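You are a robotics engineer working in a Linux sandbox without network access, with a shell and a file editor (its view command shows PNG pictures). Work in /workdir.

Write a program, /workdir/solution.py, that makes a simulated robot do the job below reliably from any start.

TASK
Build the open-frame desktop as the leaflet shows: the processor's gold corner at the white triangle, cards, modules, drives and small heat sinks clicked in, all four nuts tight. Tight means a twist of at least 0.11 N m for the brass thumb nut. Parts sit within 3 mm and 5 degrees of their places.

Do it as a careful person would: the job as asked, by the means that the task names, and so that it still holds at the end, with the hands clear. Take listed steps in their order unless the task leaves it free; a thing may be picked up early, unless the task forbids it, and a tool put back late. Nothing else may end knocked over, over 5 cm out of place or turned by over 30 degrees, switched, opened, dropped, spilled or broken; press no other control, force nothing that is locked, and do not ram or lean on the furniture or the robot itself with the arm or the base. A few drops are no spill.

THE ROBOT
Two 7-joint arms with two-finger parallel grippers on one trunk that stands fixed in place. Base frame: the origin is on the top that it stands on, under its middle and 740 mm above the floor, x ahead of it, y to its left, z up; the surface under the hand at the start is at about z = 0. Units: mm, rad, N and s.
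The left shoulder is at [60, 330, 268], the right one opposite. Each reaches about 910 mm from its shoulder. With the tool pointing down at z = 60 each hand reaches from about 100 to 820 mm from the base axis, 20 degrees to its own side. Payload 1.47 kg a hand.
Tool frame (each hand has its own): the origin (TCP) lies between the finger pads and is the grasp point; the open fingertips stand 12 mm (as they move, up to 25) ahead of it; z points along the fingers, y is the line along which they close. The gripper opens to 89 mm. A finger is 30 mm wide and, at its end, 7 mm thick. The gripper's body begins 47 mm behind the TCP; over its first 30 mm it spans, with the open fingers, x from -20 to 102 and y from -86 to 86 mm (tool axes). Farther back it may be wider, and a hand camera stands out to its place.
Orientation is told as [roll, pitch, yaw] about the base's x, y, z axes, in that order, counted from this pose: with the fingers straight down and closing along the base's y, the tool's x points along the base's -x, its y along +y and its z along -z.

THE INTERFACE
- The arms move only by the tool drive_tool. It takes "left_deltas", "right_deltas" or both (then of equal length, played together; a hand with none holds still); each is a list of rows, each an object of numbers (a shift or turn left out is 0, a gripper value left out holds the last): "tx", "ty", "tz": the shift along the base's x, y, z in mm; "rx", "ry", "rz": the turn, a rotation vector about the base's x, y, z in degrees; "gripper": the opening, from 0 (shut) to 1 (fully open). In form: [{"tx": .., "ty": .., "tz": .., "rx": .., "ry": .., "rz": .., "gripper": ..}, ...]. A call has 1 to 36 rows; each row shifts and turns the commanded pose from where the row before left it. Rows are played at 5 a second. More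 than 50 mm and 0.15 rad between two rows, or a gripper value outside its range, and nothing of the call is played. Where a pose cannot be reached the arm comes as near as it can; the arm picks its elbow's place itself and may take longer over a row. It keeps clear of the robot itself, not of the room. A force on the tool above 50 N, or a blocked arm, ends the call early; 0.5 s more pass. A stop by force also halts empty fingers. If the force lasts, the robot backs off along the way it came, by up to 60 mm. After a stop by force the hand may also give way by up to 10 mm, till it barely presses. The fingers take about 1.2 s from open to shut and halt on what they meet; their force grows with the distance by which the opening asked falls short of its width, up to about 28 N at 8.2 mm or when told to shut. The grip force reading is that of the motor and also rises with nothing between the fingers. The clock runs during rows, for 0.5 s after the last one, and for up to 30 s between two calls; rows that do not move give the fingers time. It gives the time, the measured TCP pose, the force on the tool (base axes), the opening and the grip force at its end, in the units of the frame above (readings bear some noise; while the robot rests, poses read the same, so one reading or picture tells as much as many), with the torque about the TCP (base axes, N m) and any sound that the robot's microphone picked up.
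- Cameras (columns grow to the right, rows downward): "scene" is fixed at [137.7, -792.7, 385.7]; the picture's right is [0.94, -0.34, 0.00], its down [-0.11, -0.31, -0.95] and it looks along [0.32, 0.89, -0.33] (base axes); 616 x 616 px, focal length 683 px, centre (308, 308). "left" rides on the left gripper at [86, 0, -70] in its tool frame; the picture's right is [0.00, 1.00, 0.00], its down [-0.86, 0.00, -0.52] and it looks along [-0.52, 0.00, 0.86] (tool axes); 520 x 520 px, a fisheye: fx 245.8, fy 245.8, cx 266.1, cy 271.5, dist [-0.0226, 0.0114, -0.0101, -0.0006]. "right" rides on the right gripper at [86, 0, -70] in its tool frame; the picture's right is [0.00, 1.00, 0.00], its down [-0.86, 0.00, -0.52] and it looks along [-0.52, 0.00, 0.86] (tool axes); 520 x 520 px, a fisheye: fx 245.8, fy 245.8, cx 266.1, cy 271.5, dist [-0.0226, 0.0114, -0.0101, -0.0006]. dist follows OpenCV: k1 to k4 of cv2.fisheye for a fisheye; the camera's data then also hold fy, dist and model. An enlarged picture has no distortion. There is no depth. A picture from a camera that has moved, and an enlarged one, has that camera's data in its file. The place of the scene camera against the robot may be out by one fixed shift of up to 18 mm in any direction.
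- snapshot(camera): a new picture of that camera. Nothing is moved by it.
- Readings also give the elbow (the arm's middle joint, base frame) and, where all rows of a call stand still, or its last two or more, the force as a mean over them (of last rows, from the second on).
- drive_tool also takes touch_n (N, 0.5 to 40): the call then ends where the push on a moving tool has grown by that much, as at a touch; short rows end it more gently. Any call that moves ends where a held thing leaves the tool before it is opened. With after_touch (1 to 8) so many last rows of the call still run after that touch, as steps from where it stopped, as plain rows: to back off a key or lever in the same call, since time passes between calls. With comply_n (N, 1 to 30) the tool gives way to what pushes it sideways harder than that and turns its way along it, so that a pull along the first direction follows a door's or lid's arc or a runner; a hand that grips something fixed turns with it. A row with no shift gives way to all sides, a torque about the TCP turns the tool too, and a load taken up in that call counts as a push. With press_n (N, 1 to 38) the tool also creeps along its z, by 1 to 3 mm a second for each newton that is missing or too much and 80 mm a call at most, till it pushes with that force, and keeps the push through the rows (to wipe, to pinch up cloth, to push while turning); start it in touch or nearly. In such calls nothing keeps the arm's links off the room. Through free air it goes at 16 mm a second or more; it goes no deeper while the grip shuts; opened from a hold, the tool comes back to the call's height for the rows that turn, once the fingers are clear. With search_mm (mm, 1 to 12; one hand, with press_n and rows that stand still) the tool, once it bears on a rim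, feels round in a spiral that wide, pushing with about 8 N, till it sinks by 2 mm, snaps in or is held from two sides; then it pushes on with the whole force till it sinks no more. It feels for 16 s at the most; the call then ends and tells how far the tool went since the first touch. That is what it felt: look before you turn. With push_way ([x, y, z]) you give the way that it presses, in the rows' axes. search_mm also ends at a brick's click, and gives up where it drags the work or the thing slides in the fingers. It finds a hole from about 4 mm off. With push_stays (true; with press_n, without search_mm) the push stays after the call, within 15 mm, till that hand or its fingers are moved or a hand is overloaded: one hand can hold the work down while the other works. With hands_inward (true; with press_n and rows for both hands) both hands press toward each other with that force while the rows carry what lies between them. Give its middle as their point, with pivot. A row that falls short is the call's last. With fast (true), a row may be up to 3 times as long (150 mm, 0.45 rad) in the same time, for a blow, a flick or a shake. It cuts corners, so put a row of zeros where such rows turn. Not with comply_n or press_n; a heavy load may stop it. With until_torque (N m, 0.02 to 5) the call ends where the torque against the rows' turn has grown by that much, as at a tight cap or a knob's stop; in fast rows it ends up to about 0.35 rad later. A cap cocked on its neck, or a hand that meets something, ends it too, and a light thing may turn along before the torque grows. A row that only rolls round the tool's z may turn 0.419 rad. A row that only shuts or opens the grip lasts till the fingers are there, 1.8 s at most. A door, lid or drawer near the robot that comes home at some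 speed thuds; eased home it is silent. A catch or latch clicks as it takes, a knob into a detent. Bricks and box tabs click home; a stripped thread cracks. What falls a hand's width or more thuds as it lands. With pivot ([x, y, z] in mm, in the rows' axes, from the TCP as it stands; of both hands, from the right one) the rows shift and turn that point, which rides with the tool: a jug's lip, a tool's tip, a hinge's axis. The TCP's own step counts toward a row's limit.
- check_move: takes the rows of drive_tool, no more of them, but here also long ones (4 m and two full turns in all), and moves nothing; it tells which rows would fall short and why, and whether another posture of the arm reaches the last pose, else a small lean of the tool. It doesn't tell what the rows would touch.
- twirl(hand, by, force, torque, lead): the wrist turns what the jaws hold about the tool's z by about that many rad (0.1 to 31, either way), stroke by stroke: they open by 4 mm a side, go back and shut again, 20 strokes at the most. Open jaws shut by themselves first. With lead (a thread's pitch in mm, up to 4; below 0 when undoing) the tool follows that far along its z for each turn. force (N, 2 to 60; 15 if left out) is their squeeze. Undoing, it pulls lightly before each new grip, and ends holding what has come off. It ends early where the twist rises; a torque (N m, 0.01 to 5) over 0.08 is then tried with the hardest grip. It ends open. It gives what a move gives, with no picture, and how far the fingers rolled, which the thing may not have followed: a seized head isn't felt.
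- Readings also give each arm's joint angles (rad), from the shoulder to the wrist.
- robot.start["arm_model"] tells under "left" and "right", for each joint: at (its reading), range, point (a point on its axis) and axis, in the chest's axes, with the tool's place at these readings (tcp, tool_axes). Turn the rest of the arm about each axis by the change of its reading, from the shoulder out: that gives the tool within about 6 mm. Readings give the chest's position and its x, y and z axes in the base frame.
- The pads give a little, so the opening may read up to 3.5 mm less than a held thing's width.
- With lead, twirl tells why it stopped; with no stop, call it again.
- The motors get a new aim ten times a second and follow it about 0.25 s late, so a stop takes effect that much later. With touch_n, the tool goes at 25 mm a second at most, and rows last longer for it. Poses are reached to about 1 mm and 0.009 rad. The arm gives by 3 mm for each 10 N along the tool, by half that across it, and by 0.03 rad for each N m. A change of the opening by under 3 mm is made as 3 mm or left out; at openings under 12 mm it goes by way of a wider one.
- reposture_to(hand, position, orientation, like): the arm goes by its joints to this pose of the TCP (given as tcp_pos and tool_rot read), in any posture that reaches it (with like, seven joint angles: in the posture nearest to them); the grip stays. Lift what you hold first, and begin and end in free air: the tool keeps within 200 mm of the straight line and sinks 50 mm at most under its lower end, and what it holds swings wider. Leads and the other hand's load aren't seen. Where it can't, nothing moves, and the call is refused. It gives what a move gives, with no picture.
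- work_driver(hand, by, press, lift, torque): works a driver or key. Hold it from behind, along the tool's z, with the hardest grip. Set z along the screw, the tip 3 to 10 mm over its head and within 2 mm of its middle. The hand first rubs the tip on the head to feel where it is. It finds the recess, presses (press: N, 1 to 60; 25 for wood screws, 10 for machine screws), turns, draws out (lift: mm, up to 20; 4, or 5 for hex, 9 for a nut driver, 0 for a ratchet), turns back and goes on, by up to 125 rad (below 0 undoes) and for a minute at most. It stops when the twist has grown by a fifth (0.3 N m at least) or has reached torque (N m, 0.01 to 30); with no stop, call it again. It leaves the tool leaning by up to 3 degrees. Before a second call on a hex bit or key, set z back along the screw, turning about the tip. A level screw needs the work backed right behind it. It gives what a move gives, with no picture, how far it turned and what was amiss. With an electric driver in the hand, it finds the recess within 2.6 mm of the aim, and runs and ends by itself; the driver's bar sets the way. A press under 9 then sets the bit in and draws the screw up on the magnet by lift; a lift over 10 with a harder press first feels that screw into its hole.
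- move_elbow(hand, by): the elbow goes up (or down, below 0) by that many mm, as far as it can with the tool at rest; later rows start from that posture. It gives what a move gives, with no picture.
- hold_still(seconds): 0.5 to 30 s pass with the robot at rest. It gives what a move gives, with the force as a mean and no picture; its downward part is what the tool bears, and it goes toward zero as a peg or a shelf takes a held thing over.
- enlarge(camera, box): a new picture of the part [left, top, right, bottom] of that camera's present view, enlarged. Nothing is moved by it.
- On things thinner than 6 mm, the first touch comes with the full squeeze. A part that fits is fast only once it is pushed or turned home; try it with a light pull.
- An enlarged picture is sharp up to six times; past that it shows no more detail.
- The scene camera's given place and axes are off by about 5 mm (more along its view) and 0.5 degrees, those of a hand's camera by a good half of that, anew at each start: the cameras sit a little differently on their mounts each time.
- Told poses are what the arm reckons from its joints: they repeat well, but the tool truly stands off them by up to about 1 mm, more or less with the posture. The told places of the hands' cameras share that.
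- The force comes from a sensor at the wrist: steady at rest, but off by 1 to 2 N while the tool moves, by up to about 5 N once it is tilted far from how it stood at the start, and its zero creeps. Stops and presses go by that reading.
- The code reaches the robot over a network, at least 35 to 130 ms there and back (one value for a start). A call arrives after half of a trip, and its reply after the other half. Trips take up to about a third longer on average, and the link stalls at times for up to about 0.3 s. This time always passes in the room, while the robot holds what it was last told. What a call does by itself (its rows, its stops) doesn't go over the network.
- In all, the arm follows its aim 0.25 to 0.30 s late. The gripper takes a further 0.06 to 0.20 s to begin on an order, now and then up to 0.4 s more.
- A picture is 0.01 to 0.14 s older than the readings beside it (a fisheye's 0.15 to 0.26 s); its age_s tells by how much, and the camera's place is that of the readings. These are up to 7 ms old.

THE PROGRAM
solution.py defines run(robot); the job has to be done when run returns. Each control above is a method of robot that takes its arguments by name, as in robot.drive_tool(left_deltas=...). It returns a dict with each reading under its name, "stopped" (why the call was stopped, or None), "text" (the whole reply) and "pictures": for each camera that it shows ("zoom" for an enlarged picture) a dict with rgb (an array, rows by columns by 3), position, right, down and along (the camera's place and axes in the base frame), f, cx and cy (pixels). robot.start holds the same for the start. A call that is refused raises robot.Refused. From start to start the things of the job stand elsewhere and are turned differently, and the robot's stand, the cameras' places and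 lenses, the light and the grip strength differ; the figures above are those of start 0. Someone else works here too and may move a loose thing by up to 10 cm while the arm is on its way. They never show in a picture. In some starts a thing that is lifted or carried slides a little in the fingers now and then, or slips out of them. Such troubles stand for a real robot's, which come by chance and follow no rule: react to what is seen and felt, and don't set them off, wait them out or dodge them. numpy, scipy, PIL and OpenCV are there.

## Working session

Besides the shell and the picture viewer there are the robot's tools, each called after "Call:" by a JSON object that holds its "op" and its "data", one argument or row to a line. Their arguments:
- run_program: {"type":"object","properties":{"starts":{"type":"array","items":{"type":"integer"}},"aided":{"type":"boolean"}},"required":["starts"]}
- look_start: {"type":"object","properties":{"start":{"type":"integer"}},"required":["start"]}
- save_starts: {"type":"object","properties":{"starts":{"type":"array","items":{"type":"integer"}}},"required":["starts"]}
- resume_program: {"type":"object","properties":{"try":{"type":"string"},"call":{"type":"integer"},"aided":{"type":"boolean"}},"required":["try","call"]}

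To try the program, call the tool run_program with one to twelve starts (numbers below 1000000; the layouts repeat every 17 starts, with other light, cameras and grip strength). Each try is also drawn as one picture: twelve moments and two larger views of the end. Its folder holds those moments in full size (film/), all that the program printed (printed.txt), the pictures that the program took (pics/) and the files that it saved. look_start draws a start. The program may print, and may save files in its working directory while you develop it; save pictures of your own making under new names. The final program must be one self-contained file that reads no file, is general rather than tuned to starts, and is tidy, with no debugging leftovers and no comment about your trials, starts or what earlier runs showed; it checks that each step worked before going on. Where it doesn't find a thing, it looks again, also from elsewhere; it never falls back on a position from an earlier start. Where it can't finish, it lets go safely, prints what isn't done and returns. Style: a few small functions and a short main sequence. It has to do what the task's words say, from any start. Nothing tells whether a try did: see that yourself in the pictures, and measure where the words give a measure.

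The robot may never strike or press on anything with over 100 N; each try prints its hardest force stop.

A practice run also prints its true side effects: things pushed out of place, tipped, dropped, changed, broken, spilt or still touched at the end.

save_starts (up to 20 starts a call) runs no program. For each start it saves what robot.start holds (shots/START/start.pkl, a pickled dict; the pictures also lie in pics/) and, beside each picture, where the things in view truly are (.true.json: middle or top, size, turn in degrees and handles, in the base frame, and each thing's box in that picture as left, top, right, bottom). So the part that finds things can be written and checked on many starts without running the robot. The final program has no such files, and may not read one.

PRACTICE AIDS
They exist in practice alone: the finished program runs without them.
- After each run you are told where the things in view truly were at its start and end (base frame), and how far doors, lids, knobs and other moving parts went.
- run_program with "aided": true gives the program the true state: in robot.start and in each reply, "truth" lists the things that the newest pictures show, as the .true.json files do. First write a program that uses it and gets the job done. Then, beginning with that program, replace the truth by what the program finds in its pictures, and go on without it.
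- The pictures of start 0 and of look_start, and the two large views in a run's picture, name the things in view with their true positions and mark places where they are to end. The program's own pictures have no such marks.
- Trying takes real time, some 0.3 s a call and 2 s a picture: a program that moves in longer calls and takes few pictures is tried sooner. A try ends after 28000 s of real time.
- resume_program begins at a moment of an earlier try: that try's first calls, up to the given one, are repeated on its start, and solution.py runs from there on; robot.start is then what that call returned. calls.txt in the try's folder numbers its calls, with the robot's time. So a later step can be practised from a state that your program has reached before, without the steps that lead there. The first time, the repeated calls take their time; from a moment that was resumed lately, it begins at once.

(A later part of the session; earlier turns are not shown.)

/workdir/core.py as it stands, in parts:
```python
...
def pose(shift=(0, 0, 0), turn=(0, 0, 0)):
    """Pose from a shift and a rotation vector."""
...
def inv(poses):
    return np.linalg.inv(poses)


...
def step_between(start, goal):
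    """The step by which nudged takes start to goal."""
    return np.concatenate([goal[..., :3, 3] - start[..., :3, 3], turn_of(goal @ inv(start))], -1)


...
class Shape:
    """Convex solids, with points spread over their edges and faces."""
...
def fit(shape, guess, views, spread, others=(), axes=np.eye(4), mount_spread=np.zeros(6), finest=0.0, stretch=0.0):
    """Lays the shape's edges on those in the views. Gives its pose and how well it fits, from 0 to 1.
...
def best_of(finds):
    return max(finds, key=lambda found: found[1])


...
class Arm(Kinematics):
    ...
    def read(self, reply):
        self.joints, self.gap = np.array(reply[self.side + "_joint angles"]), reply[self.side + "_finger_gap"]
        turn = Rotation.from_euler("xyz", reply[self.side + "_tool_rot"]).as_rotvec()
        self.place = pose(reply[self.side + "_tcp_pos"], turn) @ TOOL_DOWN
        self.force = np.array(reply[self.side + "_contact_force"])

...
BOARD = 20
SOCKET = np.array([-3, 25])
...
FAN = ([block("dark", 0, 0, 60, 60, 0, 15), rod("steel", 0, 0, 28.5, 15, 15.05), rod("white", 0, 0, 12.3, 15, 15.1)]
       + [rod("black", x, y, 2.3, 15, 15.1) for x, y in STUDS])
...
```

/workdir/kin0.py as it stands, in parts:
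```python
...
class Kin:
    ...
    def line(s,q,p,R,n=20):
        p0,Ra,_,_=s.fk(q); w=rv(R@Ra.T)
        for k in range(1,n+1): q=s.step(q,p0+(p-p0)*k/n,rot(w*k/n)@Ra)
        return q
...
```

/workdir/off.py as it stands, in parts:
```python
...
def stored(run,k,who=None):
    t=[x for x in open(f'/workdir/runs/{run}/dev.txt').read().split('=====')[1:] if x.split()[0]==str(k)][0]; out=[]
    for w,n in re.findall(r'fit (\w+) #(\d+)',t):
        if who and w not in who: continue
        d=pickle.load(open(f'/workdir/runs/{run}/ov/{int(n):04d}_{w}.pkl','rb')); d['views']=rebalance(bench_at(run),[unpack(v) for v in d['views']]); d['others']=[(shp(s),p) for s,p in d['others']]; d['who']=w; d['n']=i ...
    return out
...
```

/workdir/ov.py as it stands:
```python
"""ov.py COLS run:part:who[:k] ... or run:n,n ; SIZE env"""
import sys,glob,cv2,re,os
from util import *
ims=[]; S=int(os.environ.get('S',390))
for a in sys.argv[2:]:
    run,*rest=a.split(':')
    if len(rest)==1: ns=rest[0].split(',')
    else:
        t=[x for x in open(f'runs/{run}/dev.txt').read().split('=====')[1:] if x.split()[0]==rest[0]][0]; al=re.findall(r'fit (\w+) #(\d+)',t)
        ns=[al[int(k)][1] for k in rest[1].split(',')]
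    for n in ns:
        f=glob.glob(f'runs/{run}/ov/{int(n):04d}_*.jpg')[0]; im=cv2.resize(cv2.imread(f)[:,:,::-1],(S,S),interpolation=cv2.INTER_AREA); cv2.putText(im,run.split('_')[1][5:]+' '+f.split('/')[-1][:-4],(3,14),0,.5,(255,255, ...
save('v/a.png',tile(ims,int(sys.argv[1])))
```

```bash
cd /workdir && python3 lg.py 026_start65 0 3 -v | cut -c1-210; python3 lg.py 026 0 | cut -c1-200
```

```text
## 026_start65
 0 processor
STATE 0 call 90 real 680 cpu 110
search processor r22 q0.40 at [380.2,-194.3,21.3] up [0.01,0.0,1.0] err [0.2,0.7,1.3] (3.1s)
choose processor right [(30.8,[0.0,0.0,26.0],[0.0,0.0,-1.0],1.4)] (0.8s)
  98 t183 drive r 1x{gripper: 0.44} {} -> [425.3,-164.0,193.6] F [0.2,-0.4,0.2] g 38.3 
  fit take #101 q0.55 d [0.4,0.02,-0.02] [0.2,0.0,0.1] f1478 err [0.6,0.8,1.3]
  102 t188 drive r 2x{tx: 0.49,ty: -0.29,tz: -20.01,rx: 0.15,ry: 0.04,rz: 0.07} {} -> [380.0,-194.0,89.5] F [0.1,-0.5,0.2] g 38.3 
  103 t191 drive r 11x{tx: 0.06,ty: -0.14,tz: -43.5} {touch_n: 5} -> [380.6,-193.8,45.9] F [0.3,-0.6,0.2] g 38.3 
  104 t192 drive r 1x{gripper: 0.39} {} -> [380.6,-193.8,45.9] F [0.3,-0.7,0.2] g 34.4 
  105 t194 drive r 3x{ty: -0.01,tz: -4.5} {touch_n: 4} -> [380.7,-193.5,43.9] F [0.0,-0.6,1.1] g 34.4 {'stopped': ' touch'}
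  106 t195 drive r 1x{ty: 0.0,tz: 0.5} {} -> [380.7,-193.5,43.9] F [0.1,-0.6,1.0] g 34.4 
  107 t197 drive r 1x{gripper: 0.0} {} -> [380.7,-194.4,44.6] F [0.3,-0.8,0.6] g 30.8 
  108 t198 drive r 5x{ty: -0.9,tz: 22.2,rx: 0.34} {touch_n: np.float64(5.040227214061103)} -> [380.3,-194.4,65.5] F [0.0,-0.9,-0.5] g 30.8 
  109 t200 drive r 3x{tz: 38.0} {} -> [380.5,-195.2,104.1] F [0.3,-0.4,0.3] g 30.8 
  fit check_hold #111 q0.36 d [0.19,-0.78,0.76] [0.1,-0.2,0.2] f909 err [0.6,0.7,0.3]
choose processor right [(31.8,[1.0,0.0,26.0],[0.0,0.0,-1.0],0.0)] (0.1s)
  fit check_hold #115 q0.29 d [0.02,-0.06,0.21] [0.2,1.0,-0.3] f917 err [0.5,0.5,0.3]
  fit check_frame #117 q0.31 d [0.06,0.23,0.15] [0.1,0.1,0.0] f519 err 
  118 t213 drive r 7x{tx: 0.5,ty: 0.16,tz: -31.67,ry: 1.12,rz: -0.29} {touch_n: 4} -> [363.5,98.5,65.1] F [0.0,-0.3,-0.1] g 30.8 
  fit check_hold #120 q0.32 d [0.04,-0.3,0.22] [0.0,-0.1,0.1] f925 err [0.5,1.6,0.7]
  fit check_frame #122 q0.25 d [0.32,0.01,0.13] [0.2,-0.1,0.0] f465 err 
  123 t218 drive r 3x{tx: 0.19,ty: -0.37,tz: -4.59,rx: 0.15,ry: -0.21,rz: 0.04} {touch_n: 4} -> [363.4,98.6,61.1] F [0.3,-0.2,0.0] g 30.8 
HEIGHT feel [-0.6,-0.1,8.1]
  124 t220 drive r 7x{tz: -16.12} {touch_n: 4} -> [363.6,98.5,53.9] F [-0.1,-0.3,0.9] g 30.8 {'stopped': ' touch'}
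HEIGHT feel [-0.5,0.2,0.9]
HEIGHT feel [-0.5,0.2,0.9]
  125 t220 drive r 1x{tz: -2.0} {} -> [363.6,98.6,53.8] F [-1.3,-2.0,4.6] g 30.8 
  126 t221 drive r 1x{tx: -0.12,ty: -0.24,tz: -1.32} {} -> [363.6,98.6,53.8] F [-1.3,-1.0,5.7] g 30.8 
  127 t222 drive r 1x{tx: -0.12,ty: -0.14,tz: -0.88} {} -> [363.5,98.6,53.8] F [-1.9,-1.9,7.5] g 30.8 
  128 t223 drive r 1x{tx: 0.14,ty: 0.48,tz: 4.1,rx: -0.12,ry: -0.23} {} -> [363.5,98.6,53.8] F [-0.1,-0.3,0.8] g 30.8 
HEIGHT set_ [-0.5,0.2,0.8]
  129 t225 drive r 1x{gripper: 0.44} {} -> [363.5,98.6,53.7] F [0.1,-0.5,0.3] g 38.9 
  130 t226 drive r 4x{tx: 0.65,ty: 0.12,tz: 64.9} {} -> [364.1,98.2,118.3] F [-0.4,-0.2,0.2] g 38.9 
  fit is_seated #132 q0.42 d [0.11,0.09,-0.04] [0.1,0.1,-0.1] f1478 err [0.5,1.2,-0.9]
RESULT True
 3 processor cooler
STATE 3 call 231 real 1000 cpu 152
search processor cooler r22 q0.72 at [106.9,20.0,12.9] up [0.0,0.0,1.0] err [-0.1,0.0,-0.1] (12.3s)
choose processor cooler right [(60.0,[8.0,0.0,32.0],[0.0,0.0,-1.0],1.1)] (1.0s)
  241 t407 drive r 1x{gripper: 0.76} {} -> [307.8,-330.3,620.3] F [0.2,-0.8,-0.1] g 67.7 
  fit take #245 q0.53 d [0.19,1.29,0.0] [0.0,0.2,0.3] f957 err [0.1,1.3,-0.1]
  246 t414 drive r 2x{tx: 0.4,ty: 1.28,tz: -20.03,rx: 0.02,ry: 0.2,rz: 0.32} {} -> [115.2,22.8,76.6] F [0.4,-0.9,0.0] g 67.7 
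  247 t417 drive r 12x{tx: -0.16,tz: -45.0} {touch_n: 5} -> [115.9,22.7,32.4] F [0.4,-1.0,-0.5] g 67.7 
  248 t419 drive r 1x{gripper: 0.0} {} -> [115.7,22.9,32.4] F [0.2,-1.1,0.1] g 59.9 
  249 t420 drive r 5x{tx: 0.72,ty: -0.12,tz: 22.68,ry: -0.1,rz: 0.23} {touch_n: np.float64(14.6)} -> [115.7,23.0,54.9] F [0.2,-0.3,-1.2] g 59.9 
  250 t422 drive r 3x{tz: 38.0} {} -> [116.0,22.6,92.9] F [0.1,-0.7,-1.2] g 59.9 
  fit check_hold #252 q0.54 d [-0.39,-0.64,-0.68] [0.0,0.0,0.0] f500 err [0.5,0.4,-0.2]
choose processor cooler right [(60.9,[8.0,-1.0,32.0],[0.0,0.0,-1.0],0.0)] (0.2s)
  fit check_hold #255 q0.62 d [0.11,0.62,0.23] [0.1,-0.1,0.1] f497 err [0.1,0.7,0.6]
  fit check_frame #257 q0.21 d [0.4,0.39,-0.03] [-0.1,0.1,0.3] f858 err 
  258 t439 drive r 7x{tx: -0.27,ty: 0.47,tz: -31.84,rx: -0.03,ry: -0.04,rz: 0.33} {touch_n: 4} -> [363.9,107.2,121.7] F [0.4,-0.4,-1.1] g 59.9 
  fit check_hold #260 q0.67 d [-0.09,-0.29,-0.08] [0.0,0.0,0.0] f502 err [-0.5,0.9,-0.1]
  fit check_frame #262 q0.23 d [-0.22,0.07,-0.02] [-0.1,0.0,0.1] f767 err 
  263 t447 drive r 3x{tx: 0.07,ty: 0.23,tz: -5.12,rx: -0.06,rz: 0.03} {touch_n: 4} -> [363.7,107.2,116.4] F [0.4,-0.7,-1.0] g 59.9 
HEIGHT feel [0.5,0.5,52.7]
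  264 t453 drive r 26x{tz: -60.74} {touch_n: 4} -> [363.6,107.6,62.2] F [0.2,-0.3,-0.1] g 59.9 {'stopped': ' touch'}
HEIGHT feel [-0.2,0.4,-1.5]
HEIGHT feel [-0.2,0.4,-1.5]
  265 t453 drive r 1x{tz: -2.0} {} -> [363.6,107.7,62.2] F [-0.8,-1.5,3.6] g 59.9 
  266 t454 drive r 1x{tx: -0.1,ty: -0.19,tz: -1.32} {} -> [363.6,108.0,62.2] F [-1.4,-2.9,6.2] g 59.9 
  267 t455 drive r 1x{tx: 0.1,ty: 0.59,tz: 3.32} {} -> [363.6,108.0,62.2] F [0.2,-0.4,0.3] g 59.9 
HEIGHT set_ [-0.6,0.4,-1.5]
  268 t456 drive r 1x{gripper: 0.76} {} -> [363.6,108.0,62.1] F [0.2,-0.5,-0.2] g 68.4 
  269 t458 drive r 4x{tz: 64.9} {} -> [363.7,107.5,127.2] F [0.3,-0.9,0.0] g 68.4 
  fit is_seated #271 q0.60 d [0.61,1.26,-0.35] [0.0,-0.1,-0.1] f949 err [0.4,1.3,1.3]
RESULT True
## 026_start63
0 process @95 S22q.40e1 R[30.8] T.60:0.6 h.37:0.8 h.37:0.8 f.28:0.7 h.38:0.4 f.23:0.1 z7.4 z1.4 z1.7 s.42:0.3
## 026_start64
0 process @87 S22q.54e1 R[30.8] T.54:0.4 h.35:1.6 h.37:1.5 f.37:0.6 h.38:0.1 f.32:0.4 z7.4 z1.8 s.51:0.4
## 026_start65
0 process @90 S22q.40e1 R[30.8] T.55:0.4 h.36:1.1 h.29:0.2 f.31:0.3 h.32:0.4 f.25:0.3 z8.1 z0.9 z0.8 s.42:0.1
## 026_start66
0 process @88 S22q.31e2 L[30.8] T.56:1.6 h.40:0.7 h.34:0.1 T.64:1.5 h.69:0.3 h.78:0.4 T.31:1.2 h.38:1.5 !R !R h.38:0.4 f.29:2.0 h.35:0.1 f.24:0.2 z6.0 z0.5 z0.3 s.44:0.6
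## 026_start67
0 process @90 S22q.51e1 L[30.8] T.57:1.1 h.39:0.9 h.34:0.4 f.28:0.2 h.34:0.3 f.24:0.4 z7.2 z1.5 z1.8 s.47:0.8
## 026_start68
0 process @89 S22q.47e1 L[30.8] T.58:0.9 h.35:0.7 h.33:0.9 f.29:1.4 h.35:0.6 f.25:0.3 z7.0 z1.8 s.43:0.1
## 026_start69
0 process @93 S22q.54e1 R[30.8] T.59:0.1 h.06:2.0 h.04:1.3 T.80:2.8 {is no longer where it was} h.30:3.4 h.32:0.7 T.32:1.3 h.47:0.5 h.44:1.1 T.56:1.5 h.40:2.7 !R <thud> !TEXT heard: e tool; the comman
## 026_start70
0 process @89 S22q.49e0 R[30.8] T.53:0.2 h.38:0.5 h.31:0.7 f.23:1.2 h.31:0.2 f.20:0.4 z7.4 z1.6 s.39:0.2
## 026_start71
0 process @90 S22q.49e1 R[30.8] T.52:0.5 h.36:0.8 h.30:1.0 f.28:1.0 h.29:0.4 f.23:0.3 z7.5 z1.5 z1.4 s.39:0.4
## 026_start72
0 process @89 S22q.47e1 L[30.8] T.55:1.3 h.34:1.4 h.38:0.1 f.25:0.8 h.31:0.6 f.19:0.3 z6.9 z1.0 z1.3 s.40:0.7
## 026_start75
0 process @89 S22q.49e1 R[30.8] T.56:0.5 h.39:1.3 h.32:0.4 f.31:0.6 h.31:0.3 f.22:0.2 z5.9 z1.1 s.44:0.5
## 026_start76
0 process @89 S22q.57e2 R[30.8] T.36:0.4 h.36:0.5 h.34:0.3 f.21:0.6 h.34:0.3 f.21:0.3 z6.6 z2.9 z1.7 s.34:0.2
```

```bash
cd /workdir && for s in 023_start{53,54,55,56,57,58,59,60,61,62} 026_start{63,64,65,66,67,68,70,71,72,75,76}; do echo -n "${s:9} "; grep -h "SCREWED" runs/$s/dev.txt | awk '{printf "%s%s ", substr($3,1,1), $5}'; echo; done; python3 lg.py 026_start65 7 -v | grep -E "twirl|TEXT" | head -24 | cut -c1-250
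```

```text
53 T48.6 T38.4 
54 T39.8 T38.8 T37.2 T35.9 
55 T38.6 T38.7 T34.5 T34.8 
56 T39.8 T38.1 T37.2 T35.5 
57 T42.4 T37.9 T35.0 T33.3 
58 T39.1 T39.8 T37.2 T35.9 
59 T40.1 T37.6 F-3.8 F11.2 F11.4 T27.9 T34.5 
60 T38.5 T38.9 T37.2 T36.1 
61 T39.8 T37.8 T34.9 T33.3 
62 T40.1 T37.8 F18.3 F-2.1 T30.2 T34.5 
63 T38.4 T38.9 T37.2 T36.0 
64 T39.8 T39.8 T37.2 T34.7 
65 T42.4 T38.4 F18.3 F18.5 F18.5 F18.5 F-1.9 F12.6 F12.6 F-2.0 F14.0 F14.0 F14.0 F14.0 F14.0 F13.9 
66 T38.2 T38.6 T39.8 T42.6 
67 T42.4 T37.7 T34.5 T33.3 
68 F39.3 T39.8 T39.8 T30.9 T34.5 
70 T40.3 T38.4 T34.5 T34.5 
71 T38.5 T38.8 T37.2 T35.9 
72 T42.4 T37.2 T37.2 T33.8 
75 T40.6 T40.1 T36.1 T35.1 
76 T38.1 T38.5 T37.2 T36.0 
     TEXT left joints allow a turn about the tool's z of: [3.316,-2.793] | the left tool went since the first touch: [-0.6,0.2,-0.6] | stopped in row 5 (left hand): it sank and bears again,or is h
  491 t1174 twirl l  {hand: left,by: 2.6179938779914944,lead: 0.7,torque: 0.16} -> [336.9,72.9,103.9] F [-1.2,-0.5,0.0] g 27.5 {'fingers rolled': 2.618,'strokes': 2} J [0.74,-0.1,0.0,2.55,
     TEXT fingers rolled: 2.618 | strokes: 2
  493 t1188 twirl l  {hand: left,by: 2.6179938779914944,lead: 0.7,torque: 0.16} -> [337.3,73.6,104.5] F [-1.0,-0.3,0.4] g 28.1 {'fingers rolled': 2.618,'strokes': 2} J [0.69,-0.1,0.06,2.55,
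     TEXT fingers rolled: 2.618 | strokes: 2
  495 t1201 twirl l  {hand: left,by: 2.6179938779914944,lead: 0.7,torque: 0.16} -> [336.7,72.8,101.2] F [-0.8,-0.6,0.0] g 27.5 {'fingers rolled': 2.618,'strokes': 2} J [0.64,-0.1,0.11,2.55,
     TEXT fingers rolled: 2.618 | strokes: 2
  497 t1215 twirl l  {hand: left,by: 2.6179938779914944,lead: 0.7,torque: 0.16} -> [337.5,73.8,103.1] F [-0.9,-0.8,0.3] g 27.5 {'fingers rolled': 2.618,'strokes': 2} J [0.6,-0.1,0.14,2.55,
     TEXT fingers rolled: 2.618 | strokes: 2
  499 t1228 twirl l  {hand: left,by: 2.6179938779914944,lead: 0.7,torque: 0.16} -> [337.0,72.9,103.0] F [-0.9,-0.4,0.0] g 28.1 {'fingers rolled': 2.618,'strokes': 2} J [0.58,-0.1,0.17,2.55,
     TEXT fingers rolled: 2.618 | strokes: 2
  501 t1242 twirl l  {hand: left,by: 2.6179938779914944,lead: 0.7,torque: 0.16} -> [337.9,73.6,103.1] F [-1.1,-0.2,-0.1] g 26.5 {'fingers rolled': 2.618,'strokes': 2} J [0.55,-0.1,0.19,2.54
     TEXT fingers rolled: 2.618 | strokes: 2
  503 t1258 twirl l  {hand: left,by: 2.6179938779914944,lead: 0.7,torque: 0.16} -> [337.2,73.1,102.9] F [-0.9,-0.5,0.2] g 27.5 {'fingers rolled': 2.618,'strokes': 2} J [0.54,-0.1,0.22,2.55,
     TEXT fingers rolled: 2.618 | strokes: 2
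  505 t1275 twirl l  {hand: left,by: 2.6179938779914944,lead: 0.7,torque: 0.16} -> [336.7,73.3,102.9] F [-1.3,-0.5,0.2] g 27.5 {'stopped': 'the twist at the wrist rose to the torque asked for',
     TEXT fingers rolled: 0.017 | strokes: 2 | stopped: the twist at the wrist rose to the torque asked for
  507 t1293 twirl l  {hand: left,by: -2.6179938779914944,lead: -0.7,torque: 0.16} -> [337.3,73.0,100.8] F [-0.8,-0.1,0.2] g 27.5 {'stopped': 'the twist at the wrist rose to the torque asked for
     TEXT fingers rolled: -0.017 | strokes: 2 | stopped: the twist at the wrist rose to the torque asked for
  589 t1446 twirl r  {hand: right,by: 2.6179938779914944,lead: 0.7,torque: 0.16} -> [337.7,73.0,102.0] F [0.6,-0.1,0.0] g 28.1 {'stopped': 'the twist at the wrist rose to the torque asked for',
     TEXT fingers rolled: 0.698 | strokes: 2 | stopped: the twist at the wrist rose to the torque asked for
  591 t1464 twirl r  {hand: right,by: -2.6179938779914944,lead: -0.7,torque: 0.16} -> [337.4,73.7,101.8] F [0.5,-0.2,0.6] g 26.8 {'stopped': 'the twist at the wrist rose to the torque asked for
     TEXT fingers rolled: -0.017 | strokes: 2 | stopped: the twist at the wrist rose to the torque asked for
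  669 t1605 twirl l  {hand: left,by: 2.6179938779914944,lead: 0.7,torque: 0.16} -> [337.2,72.9,101.7] F [-1.4,-0.4,0.4] g 27.5 {'stopped': 'the twist at the wrist rose to the torque asked for',
```

```bash
cd /workdir && python3 lg.py 026_start66 0 -v | cut -c1-200 | head -16; ls runs/026_start65/ov | tr '\n' ' ' | cut -c1-1500; S=400 python3 ov.py 4 026_start65:132,271,307,117,257,262 026_start63:137 
```

```text
## 026_start66
 0 processor
STATE 0 call 88 real 756 cpu 134
search processor r22 q0.31 at [482.8,-162.5,22.1] up [0.0,0.0,1.0] err [-0.2,0.5,2.1] (2.3s)
choose processor left [(30.8,[0.0,0.0,26.0],[0.0,0.0,-1.0],1.4)] (0.4s)
  97 t179 drive l 1x{gripper: 0.44} {} -> [306.3,330.8,620.7] F [0.3,-0.8,0.6] g 38.6 
  fit take #101 q0.56 d [1.59,-0.14,-0.05] [0.1,-0.1,0.1] f1482 err [1.4,0.4,2.0]
  102 t185 drive l 2x{tx: 1.49,ty: -0.36,tz: -20.05,rx: 0.14,ry: -0.1,rz: 0.13} {} -> [484.0,-162.1,91.0] F [0.8,-0.2,0.1] g 38.6 
  103 t188 drive l 11x{tx: 0.12,tz: -43.5} {touch_n: 5} -> [483.7,-161.8,47.1] F [0.9,-0.1,0.4] g 38.6 
  104 t189 drive l 1x{gripper: 0.39} {} -> [483.7,-161.8,47.0] F [0.8,-0.1,0.4] g 34.7 
  105 t190 drive l 3x{tz: -4.5} {touch_n: 4} -> [484.2,-162.2,43.7] F [1.0,-0.4,2.4] g 34.7 
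  106 t192 drive l 1x{gripper: 0.0} {} -> [483.9,-162.6,44.5] F [-0.3,0.7,4.7] g 30.8 
  107 t194 drive l 5x{tx: -0.48,ty: 0.03,tz: 23.57,rx: -0.03,ry: -0.25,rz: -0.14} {touch_n: np.float64(9.240227214061104)} -> [483.5,-161.7,66.3] F [1.0,-0.4,-0.2] g 30.8 
  108 t195 drive l 3x{tz: 38.0} {} -> [483.0,-162.3,103.9] F [1.2,-0.1,-0.2] g 30.8 
  fit check_hold #110 q0.40 d [0.14,-0.38,0.54] [0.2,-1.3,0.0] f890 err [0.5,0.1,1.5]
choose processor left [(31.8,[0.0,-1.0,25.0],[0.0,0.02,-1.0],0.0),(37.2,[5.0,0.0,-5.0],[-0.71,0.0,0.71],4.4),(30.8,[0.0,0.0,26.0],[0.0,0.0,-1.0],9.4)] (14.0s)
0101_take.jpg 0101_take.pkl 0111_check_hold.jpg 0111_check_hold.pkl 0115_check_hold.jpg 0115_check_hold.pkl 0117_check_frame.jpg 0117_check_frame.pkl 0120_check_hold.jpg 0120_check_hold.pkl 0122_check_frame.jpg 0122_check_frame.pkl 0132_is_seated.jpg 0132_is_seated.pkl 0144_take.jpg 0144_take.pkl 0151_check_hold.jpg 0151_check_hold.pkl 0154_check_hold.jpg 0154_check_hold.pkl 0156_check_frame.jpg 0156_check_frame.pkl 0159_check_hold.jpg 0159_check_hold.pkl 0161_check_frame.jpg 0161_check_frame.pkl 0180_take.jpg 0180_take.pkl 0187_check_hold.jpg 0187_check_hold.pkl 0195_check_hold.jpg 0195_check_hold.pkl 0199_take.jpg 0199_take.pkl 0206_check_hold.jpg 0206_check_hold.pkl 0212_check_hold.jpg 0212_check_hold.pkl 0214_check_frame.jpg 0214_check_frame.pkl 0217_check_hold.jpg 0217_check_hold.pkl 0219_check_frame.jpg 0219_check_frame.pkl 0245_take.jpg 0245_take.pkl 0252_check_hold.jpg 0252_check_hold.pkl 0255_check_hold.jpg 0255_check_hold.pkl 0257_check_frame.jpg 0257_check_frame.pkl 0260_check_hold.jpg 0260_check_hold.pkl 0262_check_frame.jpg 0262_check_frame.pkl 0271_is_seated.jpg 0271_is_seated.pkl 0281_take.jpg 0281_take.pkl 0288_check_hold.jpg 0288_check_hold.pkl 0291_check_hold.jpg 0291_check_hold.pkl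 0293_check_frame.jpg 0293_check_frame.pkl 0296_check_hold.jpg 0296_check_hold.pkl 0298_check_frame.jpg 0298_check_frame.pkl 0307_is_seated.jpg 0307_is_seated.pkl 0319_take.jpg 0319_take.pkl 0326_check_hold.jpg 0326_check_hold.pkl 0329_check_hold.jpg 0329_check_hold.pkl 0331_check
```

View /workdir/v/a.png

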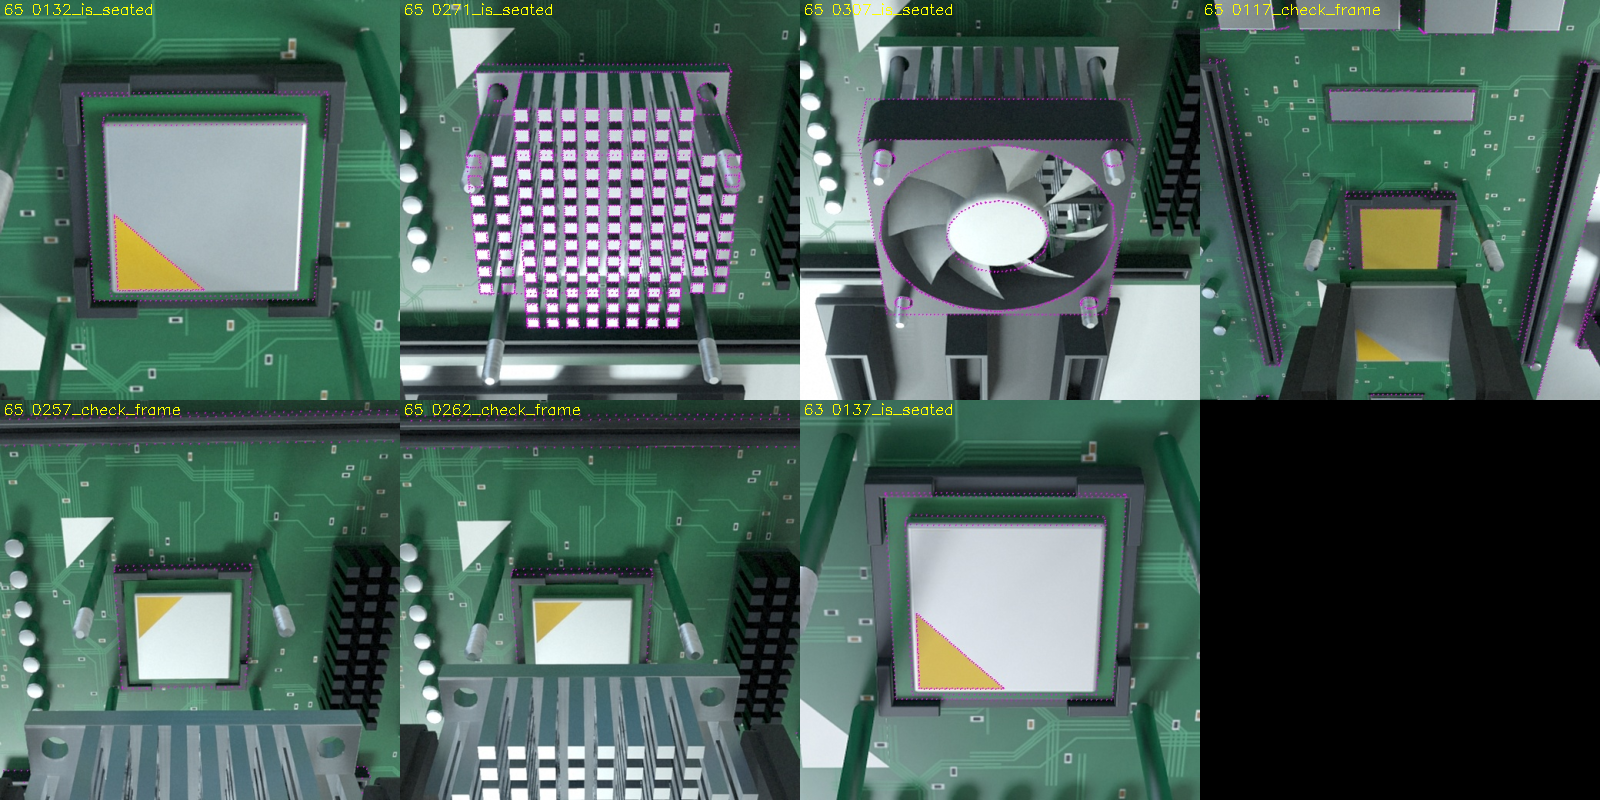

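```bash
cd /workdir && cat > t33.py <<'EOF'
from off import *
import sys
S=Shape(FAN[:3]); fanseat=pose((*SOCKET,BOARD+36))
for s in sys.argv[1:]:
    run=f'026_start{s}'; line=[]
    order=[int(x.split()[0]) for x in open(f'runs/{run}/dev.txt').read().split('=====')[1:] if 'nut' in x.split('\n')[0]]
    for k in order:
        D=stored(run,k,['check_frame'])[:3]; R=[]
        for d in D:
            fr=d['out'][0]; g=fr@fanseat; others=[(sh,p) for sh,p in d['others'] if abs(sh.high[2]-15.1)>.01]
            pl,q=best_of(fit(S,g,d['views'],np.array([1.5,1.5,1,.04,.04,.02]),others) for _ in range(3))
            R.append((step_between(np.eye(4),inv(g)@pl)*[1,1,1,57,57,57])[2:5])
        line.append('%d:%s'%(k,np.median(R,0).round(1).tolist()))
    print(s,*line,flush=True)
EOF
export OMP_NUM_THREADS=1 OPENBLAS_NUM_THREADS=1; (python3 t33.py 63 64 65 66 67 > o1.txt 2>&1 & python3 t33.py 68 70 71 72 75 76 > o2.txt 2>&1; wait; cat o1.txt o2.txt); python3 lg.py 026_start68 5 -v | grep -E "twirl|SCREW|HEIGHT|search_mm" | cut -c1-200 | sed 's/{hand: .*torque: 0.16}//' | sed -n '1,8p;17,24p'
```

```text
63 5:[-0.7, 0.4, -0.3] 6:[-0.7, 0.5, -0.9] 7:[-1.0, -0.2, -1.1] 8:[-1.1, -0.0, -0.3]
64 5:[-0.8, -0.0, 0.1] 6:[0.1, 1.5, -1.1] 7:[-0.6, 0.3, -2.2] 8:[-0.4, 0.5, -0.4]
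65 5:[-0.0, 0.2, -0.4] 6:[-0.3, 1.5, -2.2] 7:[0.2, 0.6, -3.0] 8:[-0.4, 0.1, -3.3]
66 5:[0.5, 0.2, 0.3] 6:[-0.4, 0.5, -0.5] 7:[-0.8, 0.1, -1.2] 8:[-1.3, 0.0, 0.0]
67 5:[-0.0, 0.3, 0.0] 6:[-0.3, 1.5, -1.9] 7:[-0.4, 0.1, -1.7] 8:[-0.6, 0.2, -0.2]
68 5:[0.0, -0.1, -0.7] 6:[-0.3, 0.7, -2.1] 7:[-0.9, -0.2, -2.6] 8:[-0.8, 0.0, -1.2]
70 5:[-0.1, 0.4, 0.0] 6:[-0.5, 1.5, -1.8] 7:[-0.6, 0.4, -2.6] 8:[-0.7, 0.5, -1.2]
71 5:[1.2, 0.3, 0.5] 6:[-0.2, 1.5, -0.8] 7:[-0.3, -0.2, -0.9] 8:[-0.0, -0.3, 0.7]
72 5:[0.0, -0.2, -0.3] 6:[-0.9, 1.6, -1.4] 7:[-0.6, 0.3, -2.1] 8:[-1.5, 0.1, -0.1]
75 5:[0.1, -0.1, -0.7] 6:[-0.3, 1.4, -1.7] 7:[-0.4, 0.4, -1.7] 8:[-0.1, 0.3, -0.3]
76 5:[0.8, 0.5, 0.5] 6:[-0.1, 0.7, 0.2] 7:[-0.4, -0.1, -1.0] 8:[-0.6, 0.1, -0.2]
HEIGHT feel [0.1,-0.1,12.0]
HEIGHT feel [-0.2,0.6,4.3]
  348 t575 drive l 5x{} {press_n: 10,push_way: [0,0,-1],search_mm: 2.5} -> [380.3,144.2,105.4] F [0.2,0.2,0.7] g 18.0 {'stopped': ' it sank and bears again,or is held from two sides; th','th
HEIGHT feel [0.0,0.8,3.9]
HEIGHT set_ [0.0,0.8,3.9]
  356 t592 twirl l   -> [380.7,145.1,101.5] F [-0.1,-0.3,0.3] g 26.4 {'fingers rolled': 2.618,'strokes': 2} J [0.56,-0.12,-0.04,2.5
  358 t605 twirl l   -> [380.1,144.3,100.9] F [0.1,-0.3,0.0] g 28.1 {'fingers rolled': 2.618,'strokes': 2} J [0.52,-0.12,0.0,2.58,
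  360 t619 twirl l   -> [380.4,144.9,101.6] F [0.0,-0.4,0.3] g 27.6 {'fingers rolled': 2.618,'strokes': 2} J [0.49,-0.12,0.04,2.57,
  378 t740 twirl l   -> [379.6,144.1,98.7] F [0.1,-0.1,0.2] g 27.6 {'fingers rolled': 2.618,'strokes': 2} J [0.38,-0.12,0.15,2.58,
  380 t753 twirl l   -> [380.7,145.7,99.2] F [0.2,-0.1,0.2] g 27.6 {'fingers rolled': 2.618,'strokes': 2} J [0.37,-0.11,0.16,2.58,
  382 t766 twirl l   -> [380.2,144.2,99.0] F [0.1,0.1,0.1] g 28.1 {'fingers rolled': 2.618,'strokes': 2} J [0.37,-0.11,0.16,2.58,0
  384 t800 twirl l   -> [380.4,144.7,97.6] F [0.2,0.0,0.0] g 26.8 {'fingers rolled': 2.618,'strokes': 5} J [0.4,-0.11,0.12,2.58,0.
screw_down SCREWED False after 39.3 (235.2s)
  463 t943 twirl r   -> [380.1,145.4,99.3] F [-0.8,-0.1,0.1] g 27.6 {'stopped': 'the twist at the wrist rose to the torque asked for',
screw_down SCREWED True after 39.8 (19.0s)
```

```bash
cd /workdir && python3 lg.py 026_start68 5 -v | grep -E -A4 "^  38[3-4] " | cut -c1-260; python3 lg.py 026 -b | grep -v "^##" -c; python3 lg.py 026_start{63,64,66} -b 2>/dev/null| cut -c1-700; for s in 64 66 70 72 75 76; do python3 lg.py 026_start$s -b | cut -c1-800; done
```

```text
  383 t771 drive l 22x{ty: 0.42,rx: -0.21,rz: 150.12} {touch_n: 5} -> [380.1,144.3,98.0] F [0.0,-0.1,0.0] g 28.1 
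  384 t800 twirl l  {hand: left,by: 2.6179938779914944,lead: 0.7,torque: 0.16} -> [380.4,144.7,97.6] F [0.2,0.0,0.0] g 26.8 {'fingers rolled': 2.618,'strokes': 5} J [0.4,-0.11,0.12,2.58,0.
     TEXT head pan,tilt: [0.112,0.97] | fingers rolled: 2.618 | strokes: 5
  385 t805 drive l 27x{tz: 1.36,ry: -0.38,rz: -178.83} {touch_n: 5} -> [382.6,133.4,99.8] F [0.2,0.0,0.1] g 26.8 {'stopped': ' the arm was blocked (forearm on something outside); th'} J [2.01,-
  386 t806 drive l 1x{gripper: 0.29} {} -> [382.3,133.4,99.7] F [0.3,-0.1,0.2] g 26.8 
  387 t807 drive l 4x{tx: -1.18,ty: -0.98,tz: 64.89,rx: -0.1,ry: -0.05} {} -> [381.3,131.3,123.4] F [-0.1,-0.1,-0.1] g 26.8 {'stopped': ' the arm was blocked (forearm on something outside); th
22
## 026_start64
1 chipset @128 S22q.60e1 L[34.0] T.62:1.3 {fingers missed} S22q.58e1 R[34.0] T.28:0.5 h.33:0.4 h.52:0.3 f.25:1.0 h.53:0.2 f.24:0.6 z6.3 z-0.4 <snap> z-2.1
6 thumb n @405 S22q.53 L[17.6] T.56:1.2 {fingers missed} S22q.00 S22q.00 S600q.75 S22q.85 R[17.6] T.41:0.7 h.56:1.4 h.30:0.5 f.23:1.0 h.31:0.3 f.25:0.3 z12.4 z4.4 ~ z3.2 f.21:0.5 ST
14 networ @914 S22q.58e4 L[22.5,10.6] T.50:0.6 h.52:0.5 h.44:0.9 T.37:2.7 h.30:3.2 h.20:0.3 f.47:0.3 h.19:0.3 f.43:0.2 z8.6 z-0.1 z-0.2 f.31:1.1 !981 t2228 drrce on the tool passed its limit at 50 N (the re'} PF f.29:0.4 PF {is not home} S600q.69e458 S22q.13e427 S600q.78e468 S22q.12e439 S600q.74e468 S22q.26e449 L[62.0,10.6] T.08:1.9 {is no longer where it was} S600q.77e467 S22q.13e425 S600q.76e465 S22q.22e434 R[52.0,1.6] T.59:1.1 {fingers missed} S600q.39e5 S22q.33e5 L[10.6] T.24:0.7 h.18:0.6 h.17:0.5 f.47:1.1 h.15:0.4 f.40:0.4 z9.0 z0.0 f.42:0.5 <snap> PT
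## 026_start66
1 chipset @167 S22q.41e1 L[34.0] T.60:1.5 !185 t315 drild thing left the tool; the commanded pose is no'} {slipped out} S600q.67e1 S22q.51e1 L[34.0] T.64:1.4 h.57:1.3 h.41:0.2 f.51:0.5 h.37:0.2 f.43:0.3 z6.3 z-1.0 <snap> z-2.2
## 026_start70
9 memory  @579 S22q.55e1 R[6.6] T.51:1.2 h.38:0.6 h.34:0.8 f.34:1.0 h.31:0.5 f.34:0.9 z5.9 z2.8 ~ z0.6 z0.7 z0.6 f.27:1.5 PF f.27:0.4 PF {is not home} S600q.59e5 S22q.46e1 R[6.6] T.41:1.0 h.40:0.8 h.38:0.3 f.35:1.0 h.34:0.9 f.35:0.8 z6.2 z0.3 z0.2 f.22:1.5 <snap> PT
17 teal d @1098 S22q.47e0 R[11.6] T.42:1.2 h.34:1.0 h.22:0.5 f.32:0.7 h.20:0.3 f.29:0.4 z23.2 z21.2 ~ z18.2 z18.5 % z18.2 z18.3 % z18.2 z18.1 ~ z15.1 z14.8 % z15.1 z14.9 {does not go in} h.21:0.8 h.21:0.8 f.31:0.4 h.19:0.6 f.28:0.5 z23.7 z18.9 ~ z18.1 % z17.9 % z17.9 z18.1 ~ z15.2 % z15.1 {does not go in} S600q.49e1 S22q.41e1 L[11.6] T.68:0.5 h.48:0.4 h.36:0.9 f.41:0.7 h.39:0.5 f.42:0.2 z22.9 z-0.3 <snap> z-1.8
## 026_start72
7 thumb n @443 S22q.87e1 L[17.6] T.59:1.4 !460 t1088 drld thing left the tool; the commanded pose is no'} {slipped out} S600q.83e2 S22q.82e1 L[17.6,17.6] T.51:0.7 h.27:0.8 h.37:0.4 T.68:1.5 h.63:0.4 h.30:0.8 f.25:0.9 h.27:0.2 f.22:0.4 z12.3 z3.7 ~ z2.3 f.27:0.9 ST
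8 thumb n @601 S22q.20e390 S22q.20e391 S600q.71e438 S22q.88e438 R[17.6] {is out of reach} S22q.89e438 L[17.6] T.58:1.0 h.56:0.7 h.51:0.4 f.26:0.4 h.40:0.2 f.29:0.4 z11.5 z7.4 ~ z2.3 f.35:0.3 ST
14 networ @938 S22q.70e5 L[62.0,10.6] T.38:0.3 h.55:12.6 h.76:1.1 T.49:14.2 {is no longer where it was} h.57:13.2 h.47:0.4 T.02:1.0 {is no longer where it was} <thud> S600q.60e750 S22q.09e753 S600q.58e751 S22q.09e740 S600q.57e320 S22q.14e320 {was not found} S600q.56e5 S22q.62e5 L[52.0,1.6] T.48:0.8 <thud> !TEXT left joe tool; the commanded pose is now the measured one {slipped out} S600q.57e4 S22q.63e5 L[52.0,1.6] T.49:1.1 h.46:0.6 h.51:0.6 T.52:1.4 h.49:0.5 h.34:0.7 f.46:2.1 h.36:0.3 f.40:0.7 z9.4 z3.9 ~ z0.1 z0.3 z0.2 f.37:1.0 <snap> PT
## 026_start75
1 chipset @133 S22q.60e0 R[34.0] T.47:0.4 h.37:6.6 h.36:0.5 f.15:0.8 h.35:1.0 f.20:1.3 h.38:0.5 f.18:0.3 z11.0 z10.5 ~ z-1.0 z-0.6 f.47:0.8 PF f.47:0.2 PF {is not home} S600q.70e2 S22q.75e2 R[34.0] T.50:1.1 h.37:1.0 h.43:0.8 f.44:1.6 h.40:0.1 f.33:0.2 z5.9 z-0.6 <snap> z-2.0
3 process @394 S22q.83e0 L[60.0] T.69:1.2 h.67:1.0 !414 t668 reptool; the commanded pose is now the measured one'} !offer TROUBLe tool; the commanded pose is now the measured one {held thing left tool; commanded pose is } {slipped out} S600q.92e1 S22q.89e0 L[60.0] T.68:1.3 h.60:18.1 h.63:0.4 f.33:0.6 h.62:0.4 f.27:0.4 z52.7 z-1.3 s.64:0.7
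10 memory @866 S22q.59e1 L[6.6] T.60:0.5 !881 t2105 drld thing left the tool; the commanded pose is no'} {slipped out} S600q.41e3 S22q.71e2 L[6.6] T.61:0.8 h.47:0.7 h.40:0.8 f.44:0.9 h.34:0.3 f.25:0.3 z5.6 z0.9 <snap> z-0.5
17 teal d @1295 S22q.41e1 R[11.6] T.59:1.0 h.37:0.9 h.26:1.8 f.42:0.5 h.22:1.2 f.41:0.6 z23.9 z18.0 ~ z3.1 {does not go in} h.34:17.3 h.34:0.3 f.46:0.7 h.30:1.5 f.39:0.2 z23.1 z19.1 ~ z13.5 z13.6 % z13.0 z12.8 % z11.5 z10.9 ~ z9.4 z9.2 % z7.0 z6.7 {does not go in} S600q.38e40 S22q.27e21 R[11.6] T.33:13.8 {is no longer where it was} S600q.32e44 S22q.17e23 S600q.47e23 S22q.50e1 L[11.6] T.35:1.3 h.30:0.7 h.26:1.8 f.32:1.0 h.32:0.5 f.31:0.2 z23.5 z0.3 <snap> z-1.2
## 026_start76
1 chipset @131 S22q.71e1 L[34.0] T.66:0.6 {fingers missed} S22q.06e5 S22q.14e4 S600q.62e1 S22q.69e0 R[34.0] T.54:0.5 h.51:0.3 h.48:0.5 f.43:0.6 h.42:0.5 f.38:0.3 z6.6 z0.4 f.64:0.9 <snap> PT
9 memory  @702 S22q.71e1 L[6.6] T.65:1.0 h.59:0.9 !723 t1760 retool; the commanded pose is now the measured one'} {slipped out} S600q.55e3 S22q.58e1 L[6.6] T.43:0.5 h.47:1.0 h.46:0.6 f.38:0.7 h.41:0.3 f.41:1.2 z5.8 z-0.1 f.27:1.4 <snap> PT
14 networ @971 S22q.44e6 L[24.0] {there is no free way for left arm} S22q.51e5 L[24.0] T.42:1.9 h.40:0.6 h.43:1.5 f.47:1.0 h.40:0.8 f.54:0.3 z9.6 z0.2 z-0.2 f.31:1.2 PF f.29:0.3 <snap> PT
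```

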